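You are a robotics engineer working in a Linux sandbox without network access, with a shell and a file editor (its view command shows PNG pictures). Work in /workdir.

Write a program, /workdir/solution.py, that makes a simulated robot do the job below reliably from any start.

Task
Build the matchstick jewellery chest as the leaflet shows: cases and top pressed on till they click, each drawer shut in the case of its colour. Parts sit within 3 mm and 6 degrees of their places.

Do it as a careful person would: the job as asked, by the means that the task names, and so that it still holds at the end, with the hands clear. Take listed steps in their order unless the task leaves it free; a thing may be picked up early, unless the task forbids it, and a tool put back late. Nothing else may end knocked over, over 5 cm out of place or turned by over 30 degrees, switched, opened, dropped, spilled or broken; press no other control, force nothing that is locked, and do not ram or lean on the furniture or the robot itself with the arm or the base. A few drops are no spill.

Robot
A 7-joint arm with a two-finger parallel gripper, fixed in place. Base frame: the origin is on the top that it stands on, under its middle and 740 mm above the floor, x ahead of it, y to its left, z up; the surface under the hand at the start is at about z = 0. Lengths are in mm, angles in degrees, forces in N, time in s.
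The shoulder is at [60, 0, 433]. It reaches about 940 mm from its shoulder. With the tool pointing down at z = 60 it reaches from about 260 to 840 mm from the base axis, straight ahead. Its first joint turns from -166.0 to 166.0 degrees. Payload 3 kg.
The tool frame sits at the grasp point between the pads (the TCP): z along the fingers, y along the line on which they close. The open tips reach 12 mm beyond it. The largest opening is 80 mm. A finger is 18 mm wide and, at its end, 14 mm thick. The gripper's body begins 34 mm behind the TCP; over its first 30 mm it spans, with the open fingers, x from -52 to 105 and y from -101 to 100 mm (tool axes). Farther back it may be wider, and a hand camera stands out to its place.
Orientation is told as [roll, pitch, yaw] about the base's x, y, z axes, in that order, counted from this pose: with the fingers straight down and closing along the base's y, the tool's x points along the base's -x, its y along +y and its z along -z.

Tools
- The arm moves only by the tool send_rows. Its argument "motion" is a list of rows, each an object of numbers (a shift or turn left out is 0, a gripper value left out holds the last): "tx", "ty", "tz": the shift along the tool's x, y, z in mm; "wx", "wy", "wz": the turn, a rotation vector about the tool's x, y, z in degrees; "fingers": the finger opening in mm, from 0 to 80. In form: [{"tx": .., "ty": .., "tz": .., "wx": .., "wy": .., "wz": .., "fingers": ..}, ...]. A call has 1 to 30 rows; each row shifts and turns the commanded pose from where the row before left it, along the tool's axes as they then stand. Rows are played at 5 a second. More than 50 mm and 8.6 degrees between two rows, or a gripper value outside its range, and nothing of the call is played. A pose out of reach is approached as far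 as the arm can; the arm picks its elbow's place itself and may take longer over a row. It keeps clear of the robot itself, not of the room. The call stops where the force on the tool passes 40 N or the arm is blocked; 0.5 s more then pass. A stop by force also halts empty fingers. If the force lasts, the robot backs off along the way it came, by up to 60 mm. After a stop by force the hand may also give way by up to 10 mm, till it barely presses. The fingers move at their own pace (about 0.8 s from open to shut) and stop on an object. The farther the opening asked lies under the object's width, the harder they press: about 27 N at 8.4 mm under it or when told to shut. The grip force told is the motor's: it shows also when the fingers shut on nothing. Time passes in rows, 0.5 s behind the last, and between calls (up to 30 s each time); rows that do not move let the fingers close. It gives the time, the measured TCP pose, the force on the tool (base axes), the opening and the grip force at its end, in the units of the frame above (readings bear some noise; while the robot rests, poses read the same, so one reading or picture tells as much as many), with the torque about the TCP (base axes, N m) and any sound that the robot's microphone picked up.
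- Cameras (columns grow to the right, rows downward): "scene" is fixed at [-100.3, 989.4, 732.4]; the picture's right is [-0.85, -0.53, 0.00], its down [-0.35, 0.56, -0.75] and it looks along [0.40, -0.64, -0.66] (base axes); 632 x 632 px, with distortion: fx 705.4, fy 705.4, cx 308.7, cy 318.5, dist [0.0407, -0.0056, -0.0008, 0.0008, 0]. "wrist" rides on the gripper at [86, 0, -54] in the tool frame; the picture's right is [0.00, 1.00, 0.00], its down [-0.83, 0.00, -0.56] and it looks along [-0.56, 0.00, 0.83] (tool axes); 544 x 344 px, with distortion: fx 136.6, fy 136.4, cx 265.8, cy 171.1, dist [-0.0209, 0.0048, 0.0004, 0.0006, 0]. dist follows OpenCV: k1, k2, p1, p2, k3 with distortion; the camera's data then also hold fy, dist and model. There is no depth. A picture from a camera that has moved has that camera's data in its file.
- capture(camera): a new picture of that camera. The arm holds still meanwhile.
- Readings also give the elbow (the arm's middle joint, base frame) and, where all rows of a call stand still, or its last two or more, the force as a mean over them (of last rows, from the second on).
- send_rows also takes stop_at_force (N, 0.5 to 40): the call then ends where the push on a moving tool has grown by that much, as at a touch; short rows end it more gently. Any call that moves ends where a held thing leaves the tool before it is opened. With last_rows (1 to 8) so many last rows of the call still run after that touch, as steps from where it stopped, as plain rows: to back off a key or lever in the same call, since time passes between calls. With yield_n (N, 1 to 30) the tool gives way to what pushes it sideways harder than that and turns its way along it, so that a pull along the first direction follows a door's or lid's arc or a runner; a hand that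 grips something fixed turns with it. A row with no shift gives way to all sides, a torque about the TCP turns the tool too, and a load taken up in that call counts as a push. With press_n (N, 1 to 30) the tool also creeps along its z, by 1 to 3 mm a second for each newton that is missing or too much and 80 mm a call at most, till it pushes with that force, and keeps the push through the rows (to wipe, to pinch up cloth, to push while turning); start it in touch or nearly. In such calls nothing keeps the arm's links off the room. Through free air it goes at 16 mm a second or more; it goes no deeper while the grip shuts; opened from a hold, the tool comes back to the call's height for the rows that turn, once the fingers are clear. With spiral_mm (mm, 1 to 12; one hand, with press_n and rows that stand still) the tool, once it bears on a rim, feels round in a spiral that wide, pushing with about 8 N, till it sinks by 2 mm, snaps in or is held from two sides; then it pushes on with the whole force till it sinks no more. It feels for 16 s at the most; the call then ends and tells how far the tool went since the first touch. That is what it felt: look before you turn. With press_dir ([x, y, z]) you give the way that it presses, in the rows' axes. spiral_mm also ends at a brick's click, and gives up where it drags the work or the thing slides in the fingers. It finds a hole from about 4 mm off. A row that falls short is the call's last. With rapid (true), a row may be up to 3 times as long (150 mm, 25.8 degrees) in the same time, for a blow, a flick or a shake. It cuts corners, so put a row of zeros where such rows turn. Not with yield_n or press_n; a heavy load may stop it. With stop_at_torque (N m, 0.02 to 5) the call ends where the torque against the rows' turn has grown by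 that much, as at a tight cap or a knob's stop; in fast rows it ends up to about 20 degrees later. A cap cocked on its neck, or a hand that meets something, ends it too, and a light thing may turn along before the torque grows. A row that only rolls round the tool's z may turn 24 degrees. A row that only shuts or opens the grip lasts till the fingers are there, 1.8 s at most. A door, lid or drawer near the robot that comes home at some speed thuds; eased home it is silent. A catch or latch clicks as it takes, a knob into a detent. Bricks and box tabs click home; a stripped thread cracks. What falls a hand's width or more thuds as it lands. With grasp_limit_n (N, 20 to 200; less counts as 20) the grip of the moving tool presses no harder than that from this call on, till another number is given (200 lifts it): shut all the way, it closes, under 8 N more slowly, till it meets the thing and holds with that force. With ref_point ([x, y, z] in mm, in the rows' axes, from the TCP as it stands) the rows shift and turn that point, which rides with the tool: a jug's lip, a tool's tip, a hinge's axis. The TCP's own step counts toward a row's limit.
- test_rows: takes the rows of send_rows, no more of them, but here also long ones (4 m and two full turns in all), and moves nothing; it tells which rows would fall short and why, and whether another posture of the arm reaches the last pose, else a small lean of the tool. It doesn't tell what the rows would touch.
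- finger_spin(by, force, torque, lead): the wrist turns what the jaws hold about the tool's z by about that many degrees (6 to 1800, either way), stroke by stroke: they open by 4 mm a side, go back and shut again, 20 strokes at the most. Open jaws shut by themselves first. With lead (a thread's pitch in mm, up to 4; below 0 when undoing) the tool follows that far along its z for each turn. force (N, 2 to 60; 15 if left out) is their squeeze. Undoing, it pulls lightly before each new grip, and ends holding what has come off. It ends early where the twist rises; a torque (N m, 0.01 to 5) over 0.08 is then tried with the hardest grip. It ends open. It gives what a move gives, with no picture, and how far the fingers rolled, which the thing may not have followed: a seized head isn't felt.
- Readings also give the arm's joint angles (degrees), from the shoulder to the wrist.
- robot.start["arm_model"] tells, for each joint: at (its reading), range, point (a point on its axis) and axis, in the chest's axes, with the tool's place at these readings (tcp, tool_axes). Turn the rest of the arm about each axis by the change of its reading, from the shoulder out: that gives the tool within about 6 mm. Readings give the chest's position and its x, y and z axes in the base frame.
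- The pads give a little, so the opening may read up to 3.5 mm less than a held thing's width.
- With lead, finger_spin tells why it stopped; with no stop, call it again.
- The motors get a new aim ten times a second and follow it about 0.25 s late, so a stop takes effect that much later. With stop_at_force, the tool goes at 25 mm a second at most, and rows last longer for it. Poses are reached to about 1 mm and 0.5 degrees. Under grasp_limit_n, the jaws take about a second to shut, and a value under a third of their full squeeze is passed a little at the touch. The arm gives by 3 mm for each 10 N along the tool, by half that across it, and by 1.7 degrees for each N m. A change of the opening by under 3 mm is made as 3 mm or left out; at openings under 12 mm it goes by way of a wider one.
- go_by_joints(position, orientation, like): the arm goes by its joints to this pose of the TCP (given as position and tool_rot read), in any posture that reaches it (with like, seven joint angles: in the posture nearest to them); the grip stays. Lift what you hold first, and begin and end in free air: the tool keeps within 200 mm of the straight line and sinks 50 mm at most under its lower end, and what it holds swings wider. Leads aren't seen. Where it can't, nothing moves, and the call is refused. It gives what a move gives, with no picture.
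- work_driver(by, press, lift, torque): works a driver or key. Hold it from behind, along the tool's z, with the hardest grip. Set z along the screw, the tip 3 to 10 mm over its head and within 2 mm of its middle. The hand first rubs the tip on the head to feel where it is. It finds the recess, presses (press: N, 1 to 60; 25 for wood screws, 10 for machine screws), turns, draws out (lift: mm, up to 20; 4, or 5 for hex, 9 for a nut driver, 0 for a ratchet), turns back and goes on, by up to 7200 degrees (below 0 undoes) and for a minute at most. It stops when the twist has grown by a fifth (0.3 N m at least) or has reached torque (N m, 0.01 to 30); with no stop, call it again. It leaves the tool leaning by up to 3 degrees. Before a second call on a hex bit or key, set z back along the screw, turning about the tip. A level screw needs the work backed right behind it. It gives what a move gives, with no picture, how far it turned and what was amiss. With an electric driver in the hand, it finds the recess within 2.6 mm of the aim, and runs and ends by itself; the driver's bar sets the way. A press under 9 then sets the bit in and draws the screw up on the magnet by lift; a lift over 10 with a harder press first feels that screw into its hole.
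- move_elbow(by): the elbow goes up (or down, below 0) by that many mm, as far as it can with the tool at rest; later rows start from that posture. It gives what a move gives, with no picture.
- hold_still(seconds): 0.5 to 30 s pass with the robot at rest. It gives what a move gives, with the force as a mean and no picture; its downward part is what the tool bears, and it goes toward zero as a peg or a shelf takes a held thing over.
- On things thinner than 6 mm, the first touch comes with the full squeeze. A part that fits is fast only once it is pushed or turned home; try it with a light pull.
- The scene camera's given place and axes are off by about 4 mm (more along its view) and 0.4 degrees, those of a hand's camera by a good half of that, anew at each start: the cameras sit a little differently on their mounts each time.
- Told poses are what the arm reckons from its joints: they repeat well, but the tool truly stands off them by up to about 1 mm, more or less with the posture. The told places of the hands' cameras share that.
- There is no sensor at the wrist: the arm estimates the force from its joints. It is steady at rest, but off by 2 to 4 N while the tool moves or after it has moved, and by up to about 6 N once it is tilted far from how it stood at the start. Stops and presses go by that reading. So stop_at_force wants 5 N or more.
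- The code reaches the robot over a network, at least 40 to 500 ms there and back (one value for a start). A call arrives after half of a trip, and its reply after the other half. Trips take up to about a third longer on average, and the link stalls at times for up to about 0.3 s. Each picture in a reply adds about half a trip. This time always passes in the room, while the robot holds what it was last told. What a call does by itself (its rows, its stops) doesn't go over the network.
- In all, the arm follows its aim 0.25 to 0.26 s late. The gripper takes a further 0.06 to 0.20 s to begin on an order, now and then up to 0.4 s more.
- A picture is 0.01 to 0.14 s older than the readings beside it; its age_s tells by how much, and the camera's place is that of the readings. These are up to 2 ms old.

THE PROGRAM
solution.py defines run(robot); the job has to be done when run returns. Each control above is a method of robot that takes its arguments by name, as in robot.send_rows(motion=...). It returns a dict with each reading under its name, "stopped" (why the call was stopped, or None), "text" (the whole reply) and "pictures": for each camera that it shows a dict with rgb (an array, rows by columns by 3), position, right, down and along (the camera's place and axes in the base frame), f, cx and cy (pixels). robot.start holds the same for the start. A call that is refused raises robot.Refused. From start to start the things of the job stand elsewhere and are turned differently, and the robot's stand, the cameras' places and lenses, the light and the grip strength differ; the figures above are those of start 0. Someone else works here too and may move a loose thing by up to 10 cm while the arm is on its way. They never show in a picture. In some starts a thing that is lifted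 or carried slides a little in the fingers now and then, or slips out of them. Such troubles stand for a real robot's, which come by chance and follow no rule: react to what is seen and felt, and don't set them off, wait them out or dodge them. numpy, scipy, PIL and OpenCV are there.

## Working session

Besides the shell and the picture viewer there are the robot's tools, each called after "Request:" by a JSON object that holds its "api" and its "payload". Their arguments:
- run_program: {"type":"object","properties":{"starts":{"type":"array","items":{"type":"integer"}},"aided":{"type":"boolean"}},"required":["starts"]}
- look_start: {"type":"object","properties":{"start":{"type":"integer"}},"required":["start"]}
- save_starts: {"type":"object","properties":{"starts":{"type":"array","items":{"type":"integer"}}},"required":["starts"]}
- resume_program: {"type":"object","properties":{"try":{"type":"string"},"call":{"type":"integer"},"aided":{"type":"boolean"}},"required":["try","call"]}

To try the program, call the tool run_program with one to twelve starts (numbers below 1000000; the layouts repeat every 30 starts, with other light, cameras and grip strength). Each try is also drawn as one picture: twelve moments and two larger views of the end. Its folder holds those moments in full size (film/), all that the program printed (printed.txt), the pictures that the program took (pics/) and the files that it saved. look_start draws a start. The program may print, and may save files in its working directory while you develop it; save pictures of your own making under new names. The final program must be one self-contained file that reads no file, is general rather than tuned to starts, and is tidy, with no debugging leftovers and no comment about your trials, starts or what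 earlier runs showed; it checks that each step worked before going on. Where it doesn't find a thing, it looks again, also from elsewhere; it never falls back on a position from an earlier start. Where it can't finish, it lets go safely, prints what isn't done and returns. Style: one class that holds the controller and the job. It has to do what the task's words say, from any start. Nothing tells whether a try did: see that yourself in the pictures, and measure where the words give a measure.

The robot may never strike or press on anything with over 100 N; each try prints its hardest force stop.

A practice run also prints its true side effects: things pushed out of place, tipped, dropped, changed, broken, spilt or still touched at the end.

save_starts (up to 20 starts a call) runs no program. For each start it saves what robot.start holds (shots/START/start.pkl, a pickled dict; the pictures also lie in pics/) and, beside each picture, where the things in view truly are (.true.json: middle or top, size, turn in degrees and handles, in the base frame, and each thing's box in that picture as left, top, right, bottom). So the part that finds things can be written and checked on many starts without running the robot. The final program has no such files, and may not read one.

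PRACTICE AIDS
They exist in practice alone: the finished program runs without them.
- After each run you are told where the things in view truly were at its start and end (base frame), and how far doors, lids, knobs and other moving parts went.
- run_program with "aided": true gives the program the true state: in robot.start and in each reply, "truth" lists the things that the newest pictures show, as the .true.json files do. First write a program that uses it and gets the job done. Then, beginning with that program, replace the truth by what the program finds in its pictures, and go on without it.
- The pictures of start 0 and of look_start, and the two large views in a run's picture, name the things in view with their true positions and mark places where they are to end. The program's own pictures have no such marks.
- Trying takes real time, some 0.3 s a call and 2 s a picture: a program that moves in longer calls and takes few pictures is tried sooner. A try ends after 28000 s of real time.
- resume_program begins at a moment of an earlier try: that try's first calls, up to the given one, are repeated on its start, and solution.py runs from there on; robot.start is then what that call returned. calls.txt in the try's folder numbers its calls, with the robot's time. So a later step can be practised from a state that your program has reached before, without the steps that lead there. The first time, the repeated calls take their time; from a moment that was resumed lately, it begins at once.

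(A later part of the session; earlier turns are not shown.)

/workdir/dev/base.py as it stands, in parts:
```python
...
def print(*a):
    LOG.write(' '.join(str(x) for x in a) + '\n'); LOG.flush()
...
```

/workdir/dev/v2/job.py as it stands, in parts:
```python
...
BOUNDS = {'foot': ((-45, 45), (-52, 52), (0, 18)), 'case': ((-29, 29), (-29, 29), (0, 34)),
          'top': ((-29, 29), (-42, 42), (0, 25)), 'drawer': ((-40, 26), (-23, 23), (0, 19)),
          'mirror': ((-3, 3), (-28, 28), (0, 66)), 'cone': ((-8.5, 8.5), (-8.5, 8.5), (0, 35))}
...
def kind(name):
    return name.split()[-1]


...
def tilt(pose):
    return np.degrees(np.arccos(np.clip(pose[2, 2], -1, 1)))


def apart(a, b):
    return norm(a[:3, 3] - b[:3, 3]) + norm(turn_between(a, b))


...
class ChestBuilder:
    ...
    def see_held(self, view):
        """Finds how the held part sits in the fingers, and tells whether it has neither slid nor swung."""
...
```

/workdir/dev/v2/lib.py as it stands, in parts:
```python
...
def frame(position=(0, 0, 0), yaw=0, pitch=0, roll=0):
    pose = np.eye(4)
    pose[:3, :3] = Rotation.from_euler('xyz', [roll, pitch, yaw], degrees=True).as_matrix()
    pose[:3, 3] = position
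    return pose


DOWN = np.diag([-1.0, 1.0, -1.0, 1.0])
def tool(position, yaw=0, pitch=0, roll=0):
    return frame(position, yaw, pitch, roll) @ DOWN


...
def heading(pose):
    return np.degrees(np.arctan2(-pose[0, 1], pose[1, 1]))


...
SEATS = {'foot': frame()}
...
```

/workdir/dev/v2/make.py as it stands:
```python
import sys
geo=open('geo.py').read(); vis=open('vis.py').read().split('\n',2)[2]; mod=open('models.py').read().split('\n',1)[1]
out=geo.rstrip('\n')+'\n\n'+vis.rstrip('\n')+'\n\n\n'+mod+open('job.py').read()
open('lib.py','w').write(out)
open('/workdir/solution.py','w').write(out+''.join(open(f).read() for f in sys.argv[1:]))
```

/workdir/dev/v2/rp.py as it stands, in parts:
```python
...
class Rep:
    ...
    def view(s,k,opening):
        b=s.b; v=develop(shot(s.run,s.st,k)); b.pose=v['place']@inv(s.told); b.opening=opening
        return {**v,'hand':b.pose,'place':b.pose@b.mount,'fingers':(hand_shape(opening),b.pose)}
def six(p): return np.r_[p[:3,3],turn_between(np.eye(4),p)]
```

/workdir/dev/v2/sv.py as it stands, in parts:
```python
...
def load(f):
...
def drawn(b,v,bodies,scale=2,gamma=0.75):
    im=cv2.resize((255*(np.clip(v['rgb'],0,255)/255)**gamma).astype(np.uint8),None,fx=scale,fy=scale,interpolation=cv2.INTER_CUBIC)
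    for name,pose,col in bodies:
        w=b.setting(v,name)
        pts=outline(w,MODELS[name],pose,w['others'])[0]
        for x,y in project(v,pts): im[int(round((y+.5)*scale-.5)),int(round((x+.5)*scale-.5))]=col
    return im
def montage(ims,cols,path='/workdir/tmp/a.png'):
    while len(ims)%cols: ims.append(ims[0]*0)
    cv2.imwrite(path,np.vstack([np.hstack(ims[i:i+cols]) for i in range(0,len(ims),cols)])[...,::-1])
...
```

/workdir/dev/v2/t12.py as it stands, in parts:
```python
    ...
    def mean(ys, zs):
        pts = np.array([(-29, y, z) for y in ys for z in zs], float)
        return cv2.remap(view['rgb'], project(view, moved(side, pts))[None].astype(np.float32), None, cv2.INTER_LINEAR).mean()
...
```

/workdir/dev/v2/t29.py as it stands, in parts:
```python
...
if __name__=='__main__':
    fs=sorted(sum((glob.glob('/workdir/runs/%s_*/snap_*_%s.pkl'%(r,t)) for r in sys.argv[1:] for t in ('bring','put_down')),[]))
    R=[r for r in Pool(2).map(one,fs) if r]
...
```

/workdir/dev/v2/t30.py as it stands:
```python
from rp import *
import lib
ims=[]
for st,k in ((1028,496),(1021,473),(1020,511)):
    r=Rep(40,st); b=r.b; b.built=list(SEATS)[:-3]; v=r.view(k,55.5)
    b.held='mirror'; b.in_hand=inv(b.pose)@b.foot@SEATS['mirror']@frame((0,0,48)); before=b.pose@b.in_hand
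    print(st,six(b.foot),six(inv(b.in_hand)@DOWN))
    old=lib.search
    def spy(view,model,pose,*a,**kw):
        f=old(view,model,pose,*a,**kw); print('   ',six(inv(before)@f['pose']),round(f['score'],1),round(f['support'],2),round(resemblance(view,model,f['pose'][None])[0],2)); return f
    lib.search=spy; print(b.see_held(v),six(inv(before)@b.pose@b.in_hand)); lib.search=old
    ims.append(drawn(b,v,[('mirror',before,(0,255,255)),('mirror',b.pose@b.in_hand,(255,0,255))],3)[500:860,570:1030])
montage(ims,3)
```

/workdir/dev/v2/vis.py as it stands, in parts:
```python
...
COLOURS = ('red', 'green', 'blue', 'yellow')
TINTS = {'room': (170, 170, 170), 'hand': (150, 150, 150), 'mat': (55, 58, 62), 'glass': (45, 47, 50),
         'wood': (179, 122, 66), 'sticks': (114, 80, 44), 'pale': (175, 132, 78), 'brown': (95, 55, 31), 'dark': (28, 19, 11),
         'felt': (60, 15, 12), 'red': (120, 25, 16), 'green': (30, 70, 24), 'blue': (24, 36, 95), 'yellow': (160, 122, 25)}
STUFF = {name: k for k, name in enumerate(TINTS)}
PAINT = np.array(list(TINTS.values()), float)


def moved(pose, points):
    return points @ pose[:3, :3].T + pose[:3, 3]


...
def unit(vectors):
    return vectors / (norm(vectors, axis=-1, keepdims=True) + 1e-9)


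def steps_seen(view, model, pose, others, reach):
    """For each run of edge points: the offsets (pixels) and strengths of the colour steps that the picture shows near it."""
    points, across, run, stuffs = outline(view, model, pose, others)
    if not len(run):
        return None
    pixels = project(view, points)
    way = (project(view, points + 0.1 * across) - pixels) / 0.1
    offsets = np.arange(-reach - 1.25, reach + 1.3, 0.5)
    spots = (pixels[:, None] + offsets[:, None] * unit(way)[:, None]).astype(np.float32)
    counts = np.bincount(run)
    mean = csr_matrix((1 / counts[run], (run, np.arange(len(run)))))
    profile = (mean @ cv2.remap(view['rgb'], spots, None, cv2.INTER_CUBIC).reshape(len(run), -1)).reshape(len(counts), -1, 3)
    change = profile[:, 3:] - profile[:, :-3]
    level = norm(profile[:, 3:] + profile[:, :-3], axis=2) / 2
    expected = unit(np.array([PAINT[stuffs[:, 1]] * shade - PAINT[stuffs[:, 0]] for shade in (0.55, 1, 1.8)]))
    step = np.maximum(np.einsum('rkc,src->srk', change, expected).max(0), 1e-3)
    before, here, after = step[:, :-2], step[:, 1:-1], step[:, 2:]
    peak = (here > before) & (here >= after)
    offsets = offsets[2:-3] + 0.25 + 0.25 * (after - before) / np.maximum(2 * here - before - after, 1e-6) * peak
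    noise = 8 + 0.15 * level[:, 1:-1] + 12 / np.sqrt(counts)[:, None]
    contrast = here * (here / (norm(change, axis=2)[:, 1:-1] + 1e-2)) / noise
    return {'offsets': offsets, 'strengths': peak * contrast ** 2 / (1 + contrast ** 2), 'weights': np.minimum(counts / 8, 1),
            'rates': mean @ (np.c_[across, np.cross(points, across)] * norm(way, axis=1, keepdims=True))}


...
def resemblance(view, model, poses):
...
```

View /workdir/tmp/a.png

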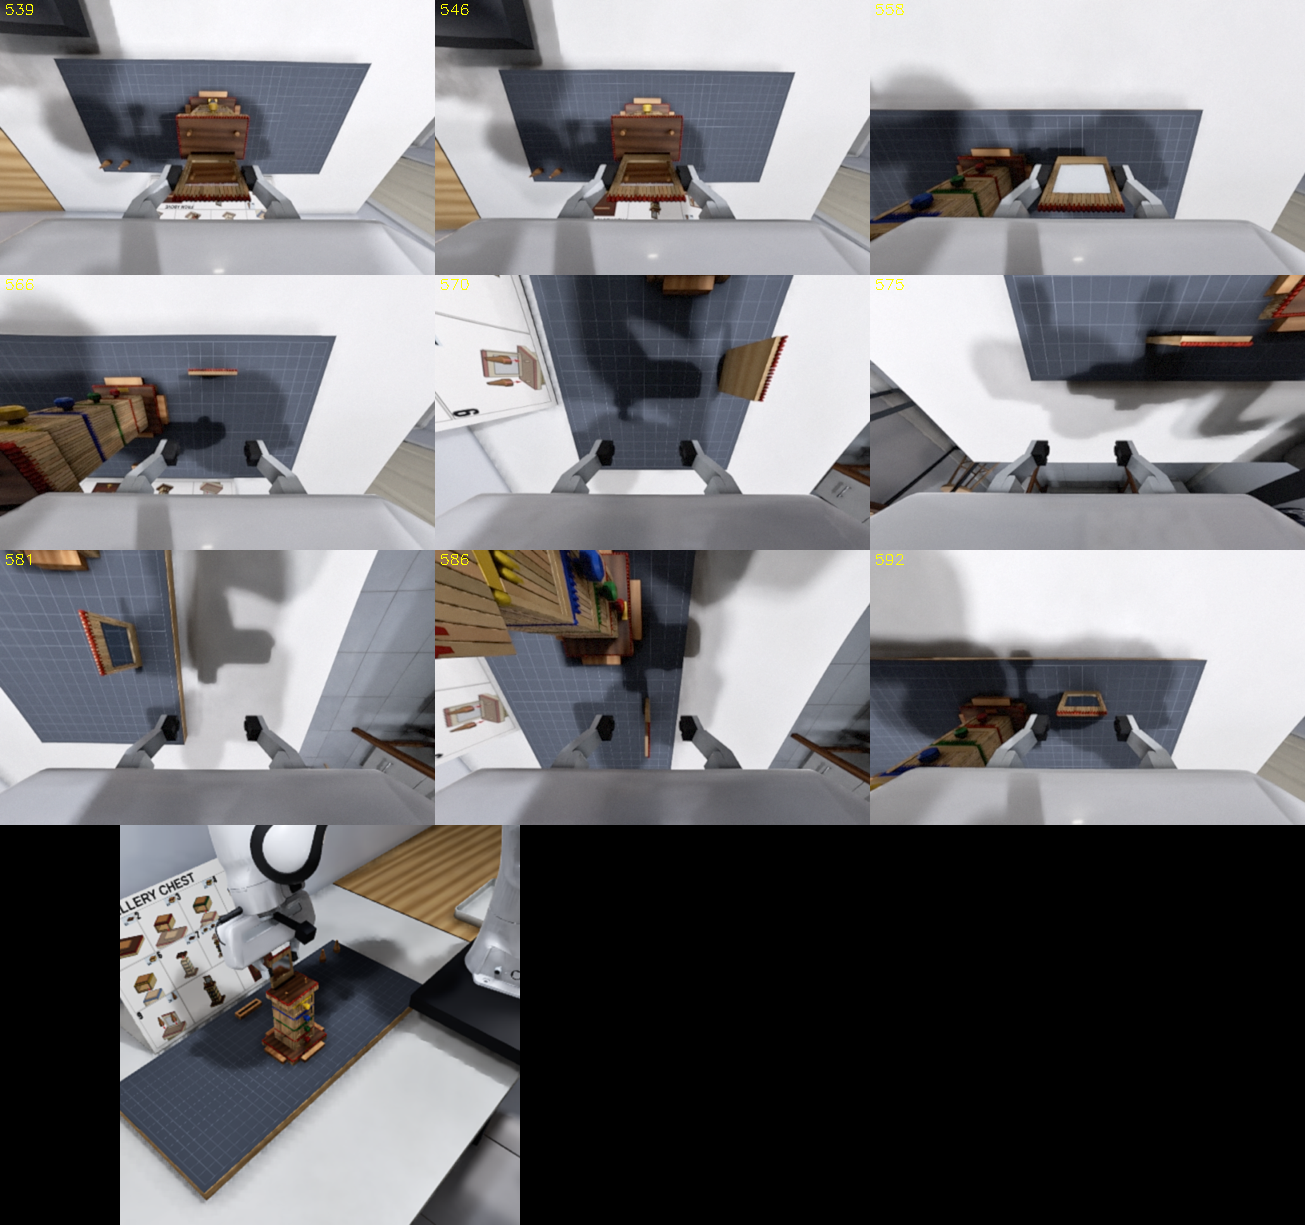

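```bash
cd /workdir/dev/v2; cat t29.py; cat spy.py | cut -c1-220; ls -d /workdir/runs/03[4-9]_* | tr '\n' ' ' | sed 's#/workdir/runs/##g'
```

```text
"""replay see_held on all held snapshots of runs; print large slides and errors"""
import sys,re,time
from sv import *
from multiprocessing import Pool
np.set_printoptions(suppress=True,precision=1,linewidth=200)
TRUE = {'top': 'chest top', 'mirror': 'little mirror', 'left cone': 'ring cone', 'right cone': 'ring cone'}
for c in COLOURS: TRUE[c + ' case'] = c + ' drawer case'; TRUE[c + ' drawer'] = c + ' little drawer'
def one(f):
    b,v,s=load(f)
    if not b.held: return None
    old=b.pose@b.in_hand; t=time.process_time(); ok=b.see_held(v); t=time.process_time()-t; p=b.pose@b.in_hand
    c=moved(p,np.array(BOUNDS[kind(b.held)]).mean(1)); ts=[x for x in s['truth'] if x['name']==TRUE[b.held]]
    if not ts: return None
    x=min(ts,key=lambda x:norm(c-x['centre'])); e=c-x['centre']
    return f[14:-4],b.held,ok,(p-old)[:3,3],e,round(tilt(p)),x['tilt'],t
if __name__=='__main__':
    fs=sorted(sum((glob.glob('/workdir/runs/%s_*/snap_*_%s.pkl'%(r,t)) for r in sys.argv[1:] for t in ('bring','put_down')),[]))
    R=[r for r in Pool(2).map(one,fs) if r]
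    for r in R:
        if not r[2] or norm(r[4])>3: print(*r[:7])
    print(len(R),'time %.2f'%np.mean([r[7] for r in R]))


import pickle, traceback, time
LOG = open('log.txt', 'w')
np.set_printoptions(suppress=True, precision=1, linewidth=200)
def log(*a):
    LOG.write(' '.join(str(x) for x in a) + '\n'); LOG.flush()
print = lambda *a: log('PRINT', *a)
KNOWN = ('time_s','position','tool_rot','ft_force','torque','opening','gripper_force','joint angles','elbow','joints allow','chest','mean force')
def extra(r): return [l for l in r['text'].split('\n') if not l.startswith(KNOWN + ('stops so far',))]
TRUE = {'foot': 'chest foot', 'top': 'chest top', 'mirror': 'little mirror', 'left cone': 'ring cone', 'right cone': 'ring cone'}
for c in COLOURS:
    TRUE[c + ' case'] = c + ' drawer case'; TRUE[c + ' drawer'] = c + ' little drawer'
def vec(T): return np.r_[T[:3, 3], turn_between(np.eye(4), T)]
class Spy:
    Refused = property(lambda s: s.r.Refused)
    def __init__(s, robot): s.r = robot; s.start = robot.start; s.n = 0; s.truth = robot.start.get('truth', []); s.t = 0; s.shot = None
    def __getattr__(s, k):
        f = getattr(s.r, k)
        def g(**kw):
            r = f(**kw); s.n += 1; s.t = r.get('time_s', s.t)
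            if r.get('truth') is not None: s.truth = r['truth']
            e = extra(r)
            if k == 'capture': s.shot = r['pictures'][kw['camera']]
            elif k == 'test_rows':
                if 'fall short' in r['text']: log('  #%d test' % s.n, r['text'][:100].replace('\n', ' '))
            elif e and k != 'hold_still' and not (k == 'move_elbow' and 'out of reach' in e[0]) and e != ['heard: snap']: log('  #%d %.0fs' % (s.n, s.t), k, r['position'], r['ft_force'], r['opening'], e)
            return r
        return g
_search = search
FITS = []; DRIFT = []; RATED = []
def search(*a, **k):
    f = _search(*a, **k); FITS.append(f); return f
class Logged(ChestBuilder):
    nsnap = 0
    def state(self): return {k: (dict(v) if isinstance(v, dict) else list(v) if isinstance(v, list) else v) for k, v in self.__dict__.items() if k not in ('robot', 'random')}
    def picture(self):
        import inspect
        p0 = self.pose; v = super().picture(); DRIFT.append(norm((p0 - self.pose)[:3, 3])); st = [f.function for f in inspect.stack()[1:7]]
        tag = next((f for f in st if f in ('calibrate', 'look_down_on', 'take', 'put_down', 'put_on', 'shut', 'recover', 'line_up', 'bring', 'feed', 'slide_in')), st[0])
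        c = dict(self.robot.shot); c['png'] = cv2.imencode('.png', c.pop('rgb'))[1].tobytes()
        pickle.dump(dict(self.state(), cam=c, truth=self.robot.truth, tag=tag, call=self.robot.n), open('snap_%03d_wrist_%s.pkl' % (self.nsnap, tag), 'wb')); self.nsnap += 1
        return v
    def err(self, name, pose):
        ts = [t for t in self.robot.truth if t['name'] == TRUE[name]]
        if not ts: return ''
        c = moved(pose, np.array(BOUNDS[kind(name)]).mean(1)); t = min(ts, key=lambda t: norm(c - t['centre']))
        d = (c - t['centre']) @ self.board[:3, :3]; a = 0 if kind(name) == 'cone' else (heading(pose) - t['yaw'] - 90 + 180) % 360 - 180
        bad = norm(d) > 3.5 or (abs(a) > 3 and t['tilt'] < 45) or abs(tilt(pose) - t['tilt']) > 3
        return ('BAD' if bad else 'err') + ' %s a%.0f t%.0f/%d' % (d, a, tilt(pose), t['tilt'])
    def calibrate(self):
        r = super().calibrate(); log('mount', self.mount[:3, 3].round(2).tolist(), 'board', self.board[:3, 3], '%.2f' % heading(self.board), self.err('foot', self.foot)); return r
    def found(self, name, pose):
        e = self.err(name, pose); super().found(name, pose)
        if self.built[1:] or len(self.lost) < 2 or e.startswith('BAD'): log('  FOUND', self.nsnap - 1, name, vec(inv(self.board) @ pose)[:3], e, '%.2f' % next(r for r, p in RATED[::-1] if p is pose))
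    def take_stock(self, views):
        super().take_stock(views); log('take stock', self.nsnap, 'cpu %.0f' % time.process_time())
        if self.lost: log('  NOT IN STOCK', list(self.lost))
    def track_down(self, name):
        n = self.nsnap; t = time.process_time()
        try: super().track_down(name)
        finally:
            ts = [t for t in self.robot.truth if t['name'] == TRUE[name]]
            log('  looked', self.nsnap - n, '%.0fs' % (time.process_time() - t), name in self.loose, [(moved(inv(self.board), np.array(t['centre'])).round().tolist(), t['tilt']) for t in ts])
    def locate(self, views, name, pose):
        r = super().locate(views, name, pose); self.last_best = (r[0], FITS[-1]['support']); RATED.append(r); return r
    def survey(self, view, skip=None):
        import inspect
        before = set(self.loose); super().survey(view, skip); f = inspect.stack()[1]
        if f.function == 'take':
            n = f.frame.f_locals['name']; log(' hover', self.nsnap - 1, n, '%.2f/%.2f' % self.last_best, n in self.loose and self.err(n, self.loose[n]))
        for n in before - set(self.loose): log('  GONE', self.nsnap - 1, n, self.err(n, self.lost[n]))
    def see_held(self, view):
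        FITS.clear(); old = self.in_hand; r = super().see_held(view); about = frame(self.pose[:3, 3], heading(self.pose))
        d = vec(inv(about) @ self.pose @ self.in_hand @ inv(old) @ inv(self.pose) @ about)
        log('  held' if r else '  SLID', self.nsnap - 1, d[[0, 1, 2, 4]], ' '.join('%.1f/%.2f' % (f['score'], f['support']) for f in FITS), self.err(self.held, self.pose @ self.in_hand)); return r
    def see_chest(self, view):
        FITS.clear(); old = self.foot; r = super().see_chest(view)
        log('  LEANS %.1f' % tilt(r) if r is not self.foot else '  chest', self.nsnap - 1, vec(inv(self.board) @ r)[[0, 1, 2, 5]], ' '.join('%.1f/%.2f' % (f['score'], f['support']) for f in FITS), self.err('foot', r) if 
    def feed(self, name, offset):
        f0 = self.force; r = super().feed(name, offset); log('  fed' if r else '  JAM', offset, vec(inv(self.foot @ SEATS[name]) @ self.pose @ self.in_hand)[:3], (self.force - f0) @ self.foot[:3, :3]); return r
    def push_clear(self, name):
        log('PUSH', name, vec(inv(self.board) @ self.loose[name])[:3], '#%d' % self.robot.n); super().push_clear(name); log('  pushed to', vec(inv(self.board) @ self.pose)[:3], np.array(self.angles(self.pose)) - (heading
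    def see_placed(self, name, view):
        r = super().see_placed(name, view); log('PLACED', name, self.nsnap - 1, r is not None and vec(r), self.err(name, self.foot @ SEATS[name]), '#%d t%.0f' % (self.robot.n, self.robot.t)); return r
    def push_down(self, force, free):
        super().push_down(force, free); r = self.clicked
        if self.held: log('  pushed', r, vec(inv(self.foot @ SEATS[self.held]) @ self.pose @ self.in_hand)[:3], '%.0fN' % (self.force[2] - free))
        else: log('  PRESSED', r, '%.0fN' % (self.force[2] - free))
        return r
    def take(self, name, *choice):
        log('take', name, choice[1][:3, 3], np.array(self.angles(choice[0] @ choice[1])) - (heading(self.board), 0, 0, 0), '#%d t%.0f' % (self.robot.n, self.robot.t)); return super().take(name, *choice)
    def travel(self, goal):
        t = time.process_time(); r = super().travel(goal); t = time.process_time() - t
        if t > 4 or abs(self.joints[2]) > 40 or not r: log('  travel', r, '%.1fs' % t, vec(inv(self.board) @ goal)[:3], self.joints.round())
        return r
def run(robot):
    try: Logged(Spy(robot)).build(); log('END cpu %.0f drift %.2f %.2f' % (time.process_time(), np.median(DRIFT or [0]), max(DRIFT or [0])))
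    except Exception: log(traceback.format_exc())
034_start200 034_start201 034_start202 034_start203 034_start204 034_start205 034_start206 034_start207 034_start208 034_start209 034_start210 034_start211 035_start203 035_start210 035_start212 035_start213 036_start214 036_start215 036_start216 036_start217 037_start218 037_start219 037_start220 037_start221 037_start222 037_start223 037_start224 037_start225 037_start226 037_start227 037_start228 037_start229 038_start218 038_start219 038_start220 038_start221 038_start222 038_start224 038_start225 038_start226 039_start223 039_start227 039_start228 039_start229 039_start230 039_start231 039_start232 039_start233 039_start236 039_start241 
```

```bash
cd /workdir/dev/v2; cp vis.py vis_040.py; cp job.py job_040.py; python - <<'E'
def sub(f,a,b):
    s=open(f).read(); assert s.count(a)==1,(f,a,s.count(a)); open(f,'w').write(s.replace(a,b))
sub('vis.py',"""PAINT = np.array(list(TINTS.values()), float)
""","""PAINT = np.array(list(TINTS.values()), float)
GLEAMING = np.array(list({**TINTS, 'glass': (220, 220, 220)}.values()), float)
""")
sub('vis.py',"""    expected = unit(np.array([PAINT[stuffs[:, 1]] * shade - PAINT[stuffs[:, 0]] for shade in (0.55, 1, 1.8)]))
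""","""    expected = unit(np.array([paint[stuffs[:, 1]] * shade - paint[stuffs[:, 0]]
                              for paint in (PAINT, GLEAMING) for shade in (0.55, 1, 1.8)]))
""")
E
cp /workdir/solution.py /workdir/tmp/solution_040.py; python make.py
cat > t31.py <<'E'
"""see_held candidates on all held snapshots: t31.py KIND REPS runs..."""
import sys,re,time,lib
from sv import *
from multiprocessing import Pool
np.set_printoptions(suppress=True,precision=1,linewidth=200)
TRUE = {'top': 'chest top', 'mirror': 'little mirror', 'left cone': 'ring cone', 'right cone': 'ring cone'}
for c in COLOURS: TRUE[c + ' case'] = c + ' drawer case'; TRUE[c + ' drawer'] = c + ' little drawer'
old=lib.search; F=[]
def spy(view,model,pose,*a,**kw):
    f=old(view,model,pose,*a,**kw); F.append((f['pose'],f['score'],f['support'],resemblance(view,model,f['pose'][None])[0])); return f
lib.search=spy
def one(f):
    s=pickle.load(open(f,'rb'))
    if not s['held'] or kind(s['held']) not in sys.argv[1]: return []
    b,v,s=load(f); out=[]; ih=b.in_hand; mid=np.array(BOUNDS[kind(b.held)]).mean(1)
    ts=[x for x in s['truth'] if x['name']==TRUE[b.held]]
    if not ts: return []
    x=min(ts,key=lambda x:norm(moved(b.pose@ih,mid)-x['centre']))
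    err=lambda p: norm(moved(p,mid)-x['centre'])+abs(tilt(p)-x['tilt'])*.5
    for _ in range(int(sys.argv[2])):
        b.in_hand=ih; F.clear(); ok=b.see_held(v)
        out.append(dict(f=f[14:-4],name=b.held,ok=ok,before=err(b.pose@ih),after=err(b.pose@b.in_hand),c=[(err(p),apart(p,F[0][0]),sc,su,re) for p,sc,su,re in F]))
    return out
if __name__=='__main__':
    fs=sorted(sum((glob.glob('/workdir/runs/%s_*/snap_*_%s.pkl'%(r,t)) for r in sys.argv[3:] for t in ('bring','put_down','line_up','feed')),[]))
    R=sum(Pool(2).map(one,fs,8),[]); pickle.dump(R,open('/workdir/tmp/held_%s.pkl'%sys.argv[1],'wb'))
    for r in R:
        if not r['ok'] or r['after']>3.5: print(r['f'],r['name'],r['ok'],'%.1f -> %.1f'%(r['before'],r['after']),' '.join('[%.0f %.1f %.2f %.2f]'%(c[0],*c[2:]) for c in r['c']))
    print(len(R))
E
export OMP_NUM_THREADS=1; python t30.py; time python t31.py mirror 2 034 035 036 037 038 039
```

```text
1028 [287.5 424.9  26.5   0.    0.    0.2] [ 0.5 -0.2 41.2 -0.  15.2  0.1]
    [-0.4 -0.2 -0.4 -0.1 -0.1  0.2] 19.3 0.44 0.73
    [-0.2 -0.2 -1.  -0.2  0.4  0.2] 21.6 0.48 0.73
True [-0.4 -0.2 -0.4 -0.1 -0.1  0.2]
1021 [504.6 167.7  27.3   0.    0.  -44.9] [ 0.6  0.7 40.8 -0.1 15.  -0.6]
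    [-0.1  0.2 -0.2  0.1 -0.  -0.1] 23.4 0.52 0.77
    [ 0.2  0.2 -0.9  0.   0.4 -0.1] 25.1 0.55 0.75
True [-0.1  0.2 -0.2  0.1 -0.  -0.1]
1020 [287.1 423.1  27.6   0.    0.   -0.1] [ 0.8  0.1 40.3 -0.1 15.2  0.1]
    [ 0.3 -0.1 -0.3  0.  -0.2 -0.1] 26.1 0.58 0.74
    [ 0.9 -0.1 -1.3  0.   0.3 -0.1] 27.7 0.61 0.73
True [ 0.3 -0.1 -0.3  0.  -0.2 -0.1]
038_start219/snap_070_wrist_bring mirror False 26.8 -> 2.2 [26 3.0 0.20 0.36] [25 6.5 0.26 0.31] [3 16.8 0.49 0.49] [2 19.4 0.54 0.48]
038_start219/snap_070_wrist_bring mirror False 26.8 -> 2.2 [26 2.9 0.20 0.36] [25 6.5 0.26 0.31] [3 16.8 0.49 0.49] [2 19.4 0.54 0.49]
038_start219/snap_071_wrist_line_up mirror False 24.2 -> 3.8 [25 -2.4 0.11 0.24] [27 3.2 0.20 0.28] [4 12.1 0.39 0.51] [4 11.0 0.38 0.52] [4 12.0 0.40 0.51]
038_start219/snap_071_wrist_line_up mirror False 24.2 -> 4.0 [24 -2.6 0.11 0.27] [27 3.2 0.20 0.28] [4 12.0 0.40 0.51] [3 11.7 0.40 0.51] [4 12.0 0.40 0.51]
038_start219/snap_072_wrist_line_up mirror False 28.2 -> 2.7 [28 -2.0 0.12 0.25] [15 6.1 0.27 0.23] [3 12.0 0.40 0.47] [14 8.7 0.34 0.49] [2 12.0 0.40 0.48]
038_start219/snap_072_wrist_line_up mirror False 28.2 -> 2.9 [28 -2.0 0.12 0.25] [16 6.1 0.27 0.23] [3 12.1 0.40 0.49] [3 12.0 0.40 0.48] [2 11.9 0.40 0.48]
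038_start219/snap_073_wrist_line_up mirror False 21.4 -> 3.0 [21 2.0 0.19 0.22] [3 17.7 0.57 0.44] [3 22.9 0.62 0.44]
038_start219/snap_073_wrist_line_up mirror False 21.4 -> 2.9 [21 2.0 0.19 0.22] [3 17.9 0.57 0.43] [3 22.9 0.62 0.44]
126
real	0m20.284s
user	0m36.026s
sys	0m0.726s
```

```bash
cd /workdir/dev/v2; export OMP_NUM_THREADS=1; time python t31.py case,top,drawer,cone 1 036 037 038 039 | cut -c1-230
```

```text
036_start215/snap_014_wrist_bring red case False 2.7 -> 8.9 [3 11.7 0.38 0.37] [9 13.4 0.38 0.38] [3 11.6 0.37 0.37] [12 9.4 0.35 0.37] [9 14.1 0.40 0.38]
036_start215/snap_015_wrist_put_down red case False 9.1 -> 2.1 [9 5.6 0.25 0.48] [2 16.9 0.47 0.62] [3 16.9 0.47 0.63]
036_start215/snap_059_wrist_bring yellow case False 0.8 -> 7.5 [1 23.9 0.47 0.75] [7 30.9 0.55 0.57] [8 37.2 0.56 0.58]
036_start215/snap_060_wrist_line_up yellow case True 7.4 -> 7.5 [8 35.8 0.60 0.53] [7 36.1 0.61 0.54]
036_start215/snap_061_wrist_line_up yellow case True 5.4 -> 5.1 [5 43.2 0.68 0.51] [5 44.2 0.65 0.52]
036_start215/snap_062_wrist_line_up yellow case True 6.3 -> 6.3 [6 43.8 0.67 0.52] [6 44.2 0.66 0.51]
036_start215/snap_063_wrist_line_up yellow case True 6.1 -> 6.1 [6 43.8 0.67 0.51] [6 43.7 0.66 0.51]
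036_start215/snap_064_wrist_line_up yellow case True 5.8 -> 5.8 [6 42.4 0.65 0.50] [6 42.4 0.63 0.50]
036_start215/snap_065_wrist_line_up yellow case True 4.4 -> 4.0 [4 40.4 0.61 0.51] [5 43.9 0.65 0.52] [5 44.0 0.65 0.52]
036_start215/snap_066_wrist_line_up yellow case True 4.8 -> 4.8 [5 41.6 0.63 0.48] [5 43.8 0.65 0.51]
036_start215/snap_067_wrist_line_up yellow case True 4.4 -> 4.6 [5 40.6 0.61 0.46] [5 43.6 0.65 0.50] [5 44.1 0.64 0.49]
036_start215/snap_068_wrist_line_up yellow case True 5.0 -> 5.1 [5 40.9 0.62 0.46] [5 43.5 0.65 0.50] [5 43.6 0.65 0.50]
036_start215/snap_069_wrist_line_up yellow case True 5.2 -> 5.1 [5 38.6 0.59 0.46] [5 41.6 0.60 0.49] [5 41.1 0.61 0.49]
036_start215/snap_070_wrist_line_up yellow case True 4.7 -> 4.7 [5 38.8 0.59 0.46] [5 41.7 0.62 0.50] [5 41.4 0.60 0.49]
036_start215/snap_071_wrist_line_up yellow case True 5.7 -> 5.7 [6 39.4 0.60 0.46] [6 41.7 0.61 0.48]
036_start215/snap_072_wrist_put_down yellow case False 3.8 -> 3.8 [3 35.1 0.55 0.57] [4 40.9 0.64 0.71] [4 42.4 0.65 0.71]
036_start215/snap_148_wrist_line_up right cone True 7.0 -> 7.0 [7 0.7 0.22 0.37] [8 1.5 0.29 0.37] [9 1.8 0.33 0.37]
036_start216/snap_040_wrist_line_up yellow case False 0.9 -> 4.5 [1 34.9 0.58 0.68] [4 37.8 0.62 0.70] [4 40.0 0.64 0.70]
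036_start216/snap_041_wrist_line_up yellow case True 5.0 -> 5.1 [5 37.8 0.61 0.66] [5 37.9 0.61 0.66]
036_start216/snap_042_wrist_line_up yellow case True 4.5 -> 4.5 [4 37.0 0.60 0.65] [4 38.3 0.61 0.61]
036_start216/snap_043_wrist_line_up yellow case True 4.1 -> 4.1 [4 36.6 0.59 0.64] [4 37.2 0.60 0.65]
036_start216/snap_044_wrist_line_up yellow case True 4.9 -> 5.0 [5 37.7 0.61 0.65] [5 38.3 0.61 0.65]
036_start216/snap_045_wrist_line_up yellow case True 4.6 -> 4.3 [4 37.4 0.60 0.66] [4 38.9 0.62 0.64]
036_start216/snap_046_wrist_line_up yellow case True 4.2 -> 4.0 [4 40.1 0.64 0.63] [4 43.4 0.67 0.62] [5 43.5 0.67 0.62]
036_start216/snap_047_wrist_line_up yellow case True 4.6 -> 4.4 [4 41.3 0.66 0.65] [4 45.4 0.69 0.60] [4 45.9 0.70 0.60]
036_start216/snap_048_wrist_line_up yellow case True 4.2 -> 4.4 [4 42.1 0.66 0.63] [5 44.3 0.68 0.60]
036_start216/snap_049_wrist_line_up yellow case True 4.9 -> 4.6 [5 40.8 0.65 0.61] [5 45.7 0.70 0.56] [5 45.7 0.70 0.56]
036_start216/snap_050_wrist_line_up yellow case True 4.3 -> 4.2 [4 38.4 0.61 0.60] [5 42.6 0.66 0.52] [5 43.4 0.67 0.52]
036_start216/snap_051_wrist_line_up yellow case True 3.7 -> 3.7 [4 40.8 0.64 0.62] [4 45.4 0.71 0.53] [4 44.7 0.68 0.53]
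036_start216/snap_052_wrist_line_up yellow case True 4.1 -> 4.3 [4 39.7 0.62 0.60] [4 42.0 0.65 0.53]
036_start217/snap_018_wrist_put_down red case False 229.2 -> 222.9 [230 -0.2 0.15 0.34] [223 32.4 0.50 0.37] [223 34.6 0.51 0.37]
037_start224/snap_036_wrist_put_down green drawer False 2.6 -> 1.8 [2 9.4 0.30 0.51] [2 14.8 0.40 0.50] [2 14.9 0.40 0.50] [2 14.9 0.40 0.50]
037_start225/snap_024_wrist_bring top False 3.5 -> 1.4 [3 19.9 0.36 0.55] [1 28.5 0.45 0.56] [1 28.5 0.45 0.57]
038_start220/snap_053_wrist_put_down yellow drawer False 4.5 -> 1.0 [4 19.1 0.37 0.76] [1 30.3 0.51 0.75] [1 30.1 0.51 0.75]
038_start220/snap_055_wrist_bring yellow drawer False 3.4 -> 1.2 [3 23.5 0.50 0.59] [1 38.9 0.62 0.58] [1 39.1 0.63 0.58]
038_start224/snap_024_wrist_bring top False 2.9 -> 0.9 [2 9.4 0.25 0.50] [1 15.1 0.31 0.53] [1 15.2 0.31 0.53] [1 15.0 0.31 0.53]
039_start223/snap_056_wrist_bring yellow drawer False 25.7 -> 0.7 [26 17.4 0.36 0.57] [1 33.4 0.62 0.60] [1 33.6 0.62 0.60]
039_start228/snap_020_wrist_bring yellow case False 3.1 -> 0.9 [1 32.5 0.56 0.64] [1 34.8 0.58 0.62]
039_start229/snap_058_wrist_put_down red case False 5.2 -> 2.5 [6 25.3 0.45 0.58] [3 33.9 0.58 0.62] [3 33.9 0.58 0.62]
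039_start229/snap_060_wrist_put_down red case False 1.8 -> 3.6 [2 11.2 0.41 0.60] [4 19.0 0.53 0.58] [4 18.3 0.51 0.58]
039_start229/snap_061_wrist_put_down red case True 3.7 -> 3.5 [4 17.1 0.49 0.56] [3 15.6 0.52 0.56] [3 15.6 0.52 0.56]
039_start229/snap_063_wrist_put_down red case False 0.8 -> 3.3 [2 10.3 0.39 0.60] [3 19.0 0.53 0.60] [3 18.4 0.54 0.58]
794
real	2m49.928s
user	5m29.942s
sys	0m5.859s
```

```bash
cd /workdir/dev/v2; cat > t32.py <<'E'
from rp import *
import lib
from multiprocessing import Pool
old=lib.search; F=[]
def spy(view,model,pose,*a,**kw):
    f=old(view,model,pose,*a,**kw); F.append((f['pose'],f['score'],f['support'],resemblance(view,model,f['pose'][None])[0])); return f
def one(st):
    r=Rep(40,st); b=r.b; b.built=list(SEATS)[:-3]; out=[]; lib.search=spy; ih=None
    for k in r.ks[55:90]:
        v=r.view(k,55.5); t=inv(b.foot@SEATS['mirror'])@b.pose
        if ih is None and apart(t,tool((0,0,90),0,15))<9: ih=inv(b.pose)@b.foot@SEATS['mirror']@frame((0,0,48)); k0=k
        if ih is None or k>k0+(14 if st==1026 else 8): continue
        for _ in range(6):
            b.held='mirror'; b.in_hand=ih; F.clear(); ok=b.see_held(v)
            if _==0 or not ok: out.append('%d %d %s '%(st,k,ok)+' '.join('[%.0f %.1f %.2f %.2f]'%(apart(p,b.pose@ih),*c) for p,*c in F))
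    lib.search=old
    return out
if __name__=='__main__':
    for o in Pool(2).map(one,range(1020,1030)): print('\n'.join(o))
E
export OMP_NUM_THREADS=1; time python t32.py
```

```text
1020 511 True [1 26.1 0.58 0.74] [2 27.7 0.61 0.73]
1020 515 True [1 25.4 0.56 0.48] [2 26.4 0.59 0.49]
1021 473 True [0 23.7 0.52 0.77] [1 24.2 0.53 0.75]
1021 475 True [0 23.3 0.52 0.77] [1 25.2 0.55 0.76]
1021 480 True [1 26.6 0.57 0.63] [1 27.0 0.57 0.63]
1022 491 True [1 25.7 0.54 0.70] [1 27.3 0.57 0.70]
1022 497 True [1 24.6 0.53 0.47] [1 25.3 0.54 0.47]
1023 503 True [1 30.5 0.62 0.76] [1 30.9 0.63 0.76]
1023 509 True [1 29.4 0.60 0.47] [1 29.6 0.61 0.47]
1024 496 True [1 24.3 0.55 0.64] [2 27.3 0.60 0.72]
1024 503 True [1 23.3 0.53 0.43] [2 25.8 0.58 0.47]
1025 548 True [1 29.2 0.60 0.73] [1 29.2 0.60 0.75]
1025 554 True [1 24.1 0.52 0.48] [1 24.8 0.53 0.49]
1026 501 True [1 20.8 0.50 0.64] [2 21.3 0.51 0.65]
1026 507 False [1 16.7 0.43 0.42] [7 19.4 0.49 0.44] [8 20.5 0.51 0.44]
1026 507 False [1 16.7 0.43 0.42] [7 19.3 0.49 0.44] [8 20.3 0.51 0.44]
1026 507 False [1 16.7 0.43 0.42] [5 17.9 0.46 0.43] [6 18.6 0.47 0.43]
1026 507 False [1 16.7 0.43 0.42] [5 17.9 0.46 0.43] [8 19.8 0.50 0.44]
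1026 507 False [1 16.7 0.43 0.42] [7 19.3 0.49 0.44] [8 20.4 0.51 0.44]
1026 507 False [1 16.7 0.43 0.42] [6 18.4 0.47 0.44] [8 20.3 0.51 0.44]
1026 512 True [1 14.7 0.40 0.45] [2 15.6 0.42 0.46] [37 5.6 0.28 0.41] [43 10.3 0.36 0.38]
1027 485 True [1 27.8 0.62 0.76] [2 28.7 0.64 0.76]
1027 490 True [1 27.1 0.60 0.45] [2 28.3 0.63 0.46]
1028 496 True [1 19.3 0.44 0.73] [2 21.3 0.48 0.73]
1028 498 True [1 20.7 0.47 0.74] [2 22.1 0.49 0.73]
1028 503 True [1 23.6 0.51 0.61] [2 23.6 0.51 0.60]
1029 516 True [2 22.9 0.53 0.75] [3 25.6 0.57 0.75]
1029 522 True [2 20.0 0.48 0.47] [3 21.6 0.51 0.47]
real	1m4.746s
user	1m50.483s
sys	0m1.051s
```

```bash
cd /workdir/dev/v2; cat > t33.py <<'E'
from rp import *
import lib, sv
ims=[]
r=Rep(40,1026); b=r.b; b.built=list(SEATS)[:-3]; v=r.view(501,55.5); ih=inv(b.pose)@b.foot@SEATS['mirror']@frame((0,0,48))
for k in (507,512):
    v=r.view(k,55.5); b.held='mirror'; b.in_hand=ih; ok=b.see_held(v); print(k,ok,six(inv(b.pose@ih)@b.pose@b.in_hand),six(inv(b.foot@SEATS['mirror'])@b.pose@ih))
    ims.append(drawn(b,v,[('mirror',b.pose@ih,(0,255,255)),('mirror',b.pose@b.in_hand,(255,0,255))],3)[440:860,570:1030])
for f in ('036_start215/snap_059_wrist_bring','036_start216/snap_040_wrist_line_up','039_start228/snap_020_wrist_bring','036_start215/snap_014_wrist_bring'):
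    b,v,s=sv.load('/workdir/runs/%s.pkl'%f); ih=b.in_hand; ok=b.see_held(v); print(f,ok,six(inv(ih)@DOWN),six(inv(b.pose@ih)@b.pose@b.in_hand),[(t['centre'],t['tilt'],t['yaw']) for t in s['truth'] if t['name']==b.held.replace(' ',' drawer ')],moved(b.pose@ih,np.array([0,0,17])),tilt(b.pose@ih),heading(b.pose@ih))
    ims.append(drawn(b,v,[(b.held,b.pose@ih,(0,255,255)),(b.held,b.pose@b.in_hand,(255,0,255))],3)[440:860,570:1030])
montage(ims,3)
E
export OMP_NUM_THREADS=1; python t33.py
```

```text
507 False [ 1.9 -0.8 -4.8 -0.9  2.8  0.2] [ 0.9 -1.1 11.9  0.3 -0.4  0. ]
512 True [-0.   0.4 -0.2 -0.2 -0.3  0.2] [ 23.   -0.7  16.8   1.1 -21.9  -0.2]
036_start215/snap_059_wrist_bring False [  0.3  -0.   21.    0.  -30.   -0. ] [-0.  -0.1  3.3  0.1 -7.   0. ] [([287.0, 426.0, 174.0], 0, -90.0)] [287.2 425.4 173.8] 0.31228609235709726 -0.25045409519796485
036_start216/snap_040_wrist_line_up False [  0.1  -0.1  19.9   0.1 -30.2   0. ] [-0.5 -0.3  1.7 -0.  -3.5  0.1] [([287.0, 425.0, 156.0], 0, -90.0)] [286.5 425.5 156.1] 0.47102959769052594 0.013393476007688795
039_start228/snap_020_wrist_bring False [-10.   -0.1  23.7   6.9 -20.    1.2] [-0.1  1.   1.   2.9  1.  -0. ] [([286.0, 476.0, 182.0], 3, -89.0)] [286.4 476.1 180.4] 0.09999999999291025 2.6429260749990265e-16
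036_start215/snap_014_wrist_bring False [ -9.5   0.   21.  -76.1   0.  163.1] [ 1.  -0.5  9.  -0.   3.7 -0.5] [([286.0, 425.0, 86.0], 0, -91.0)] [286.8 424.9  83.5] 0.11884090303241694 -0.12328345276701885
```

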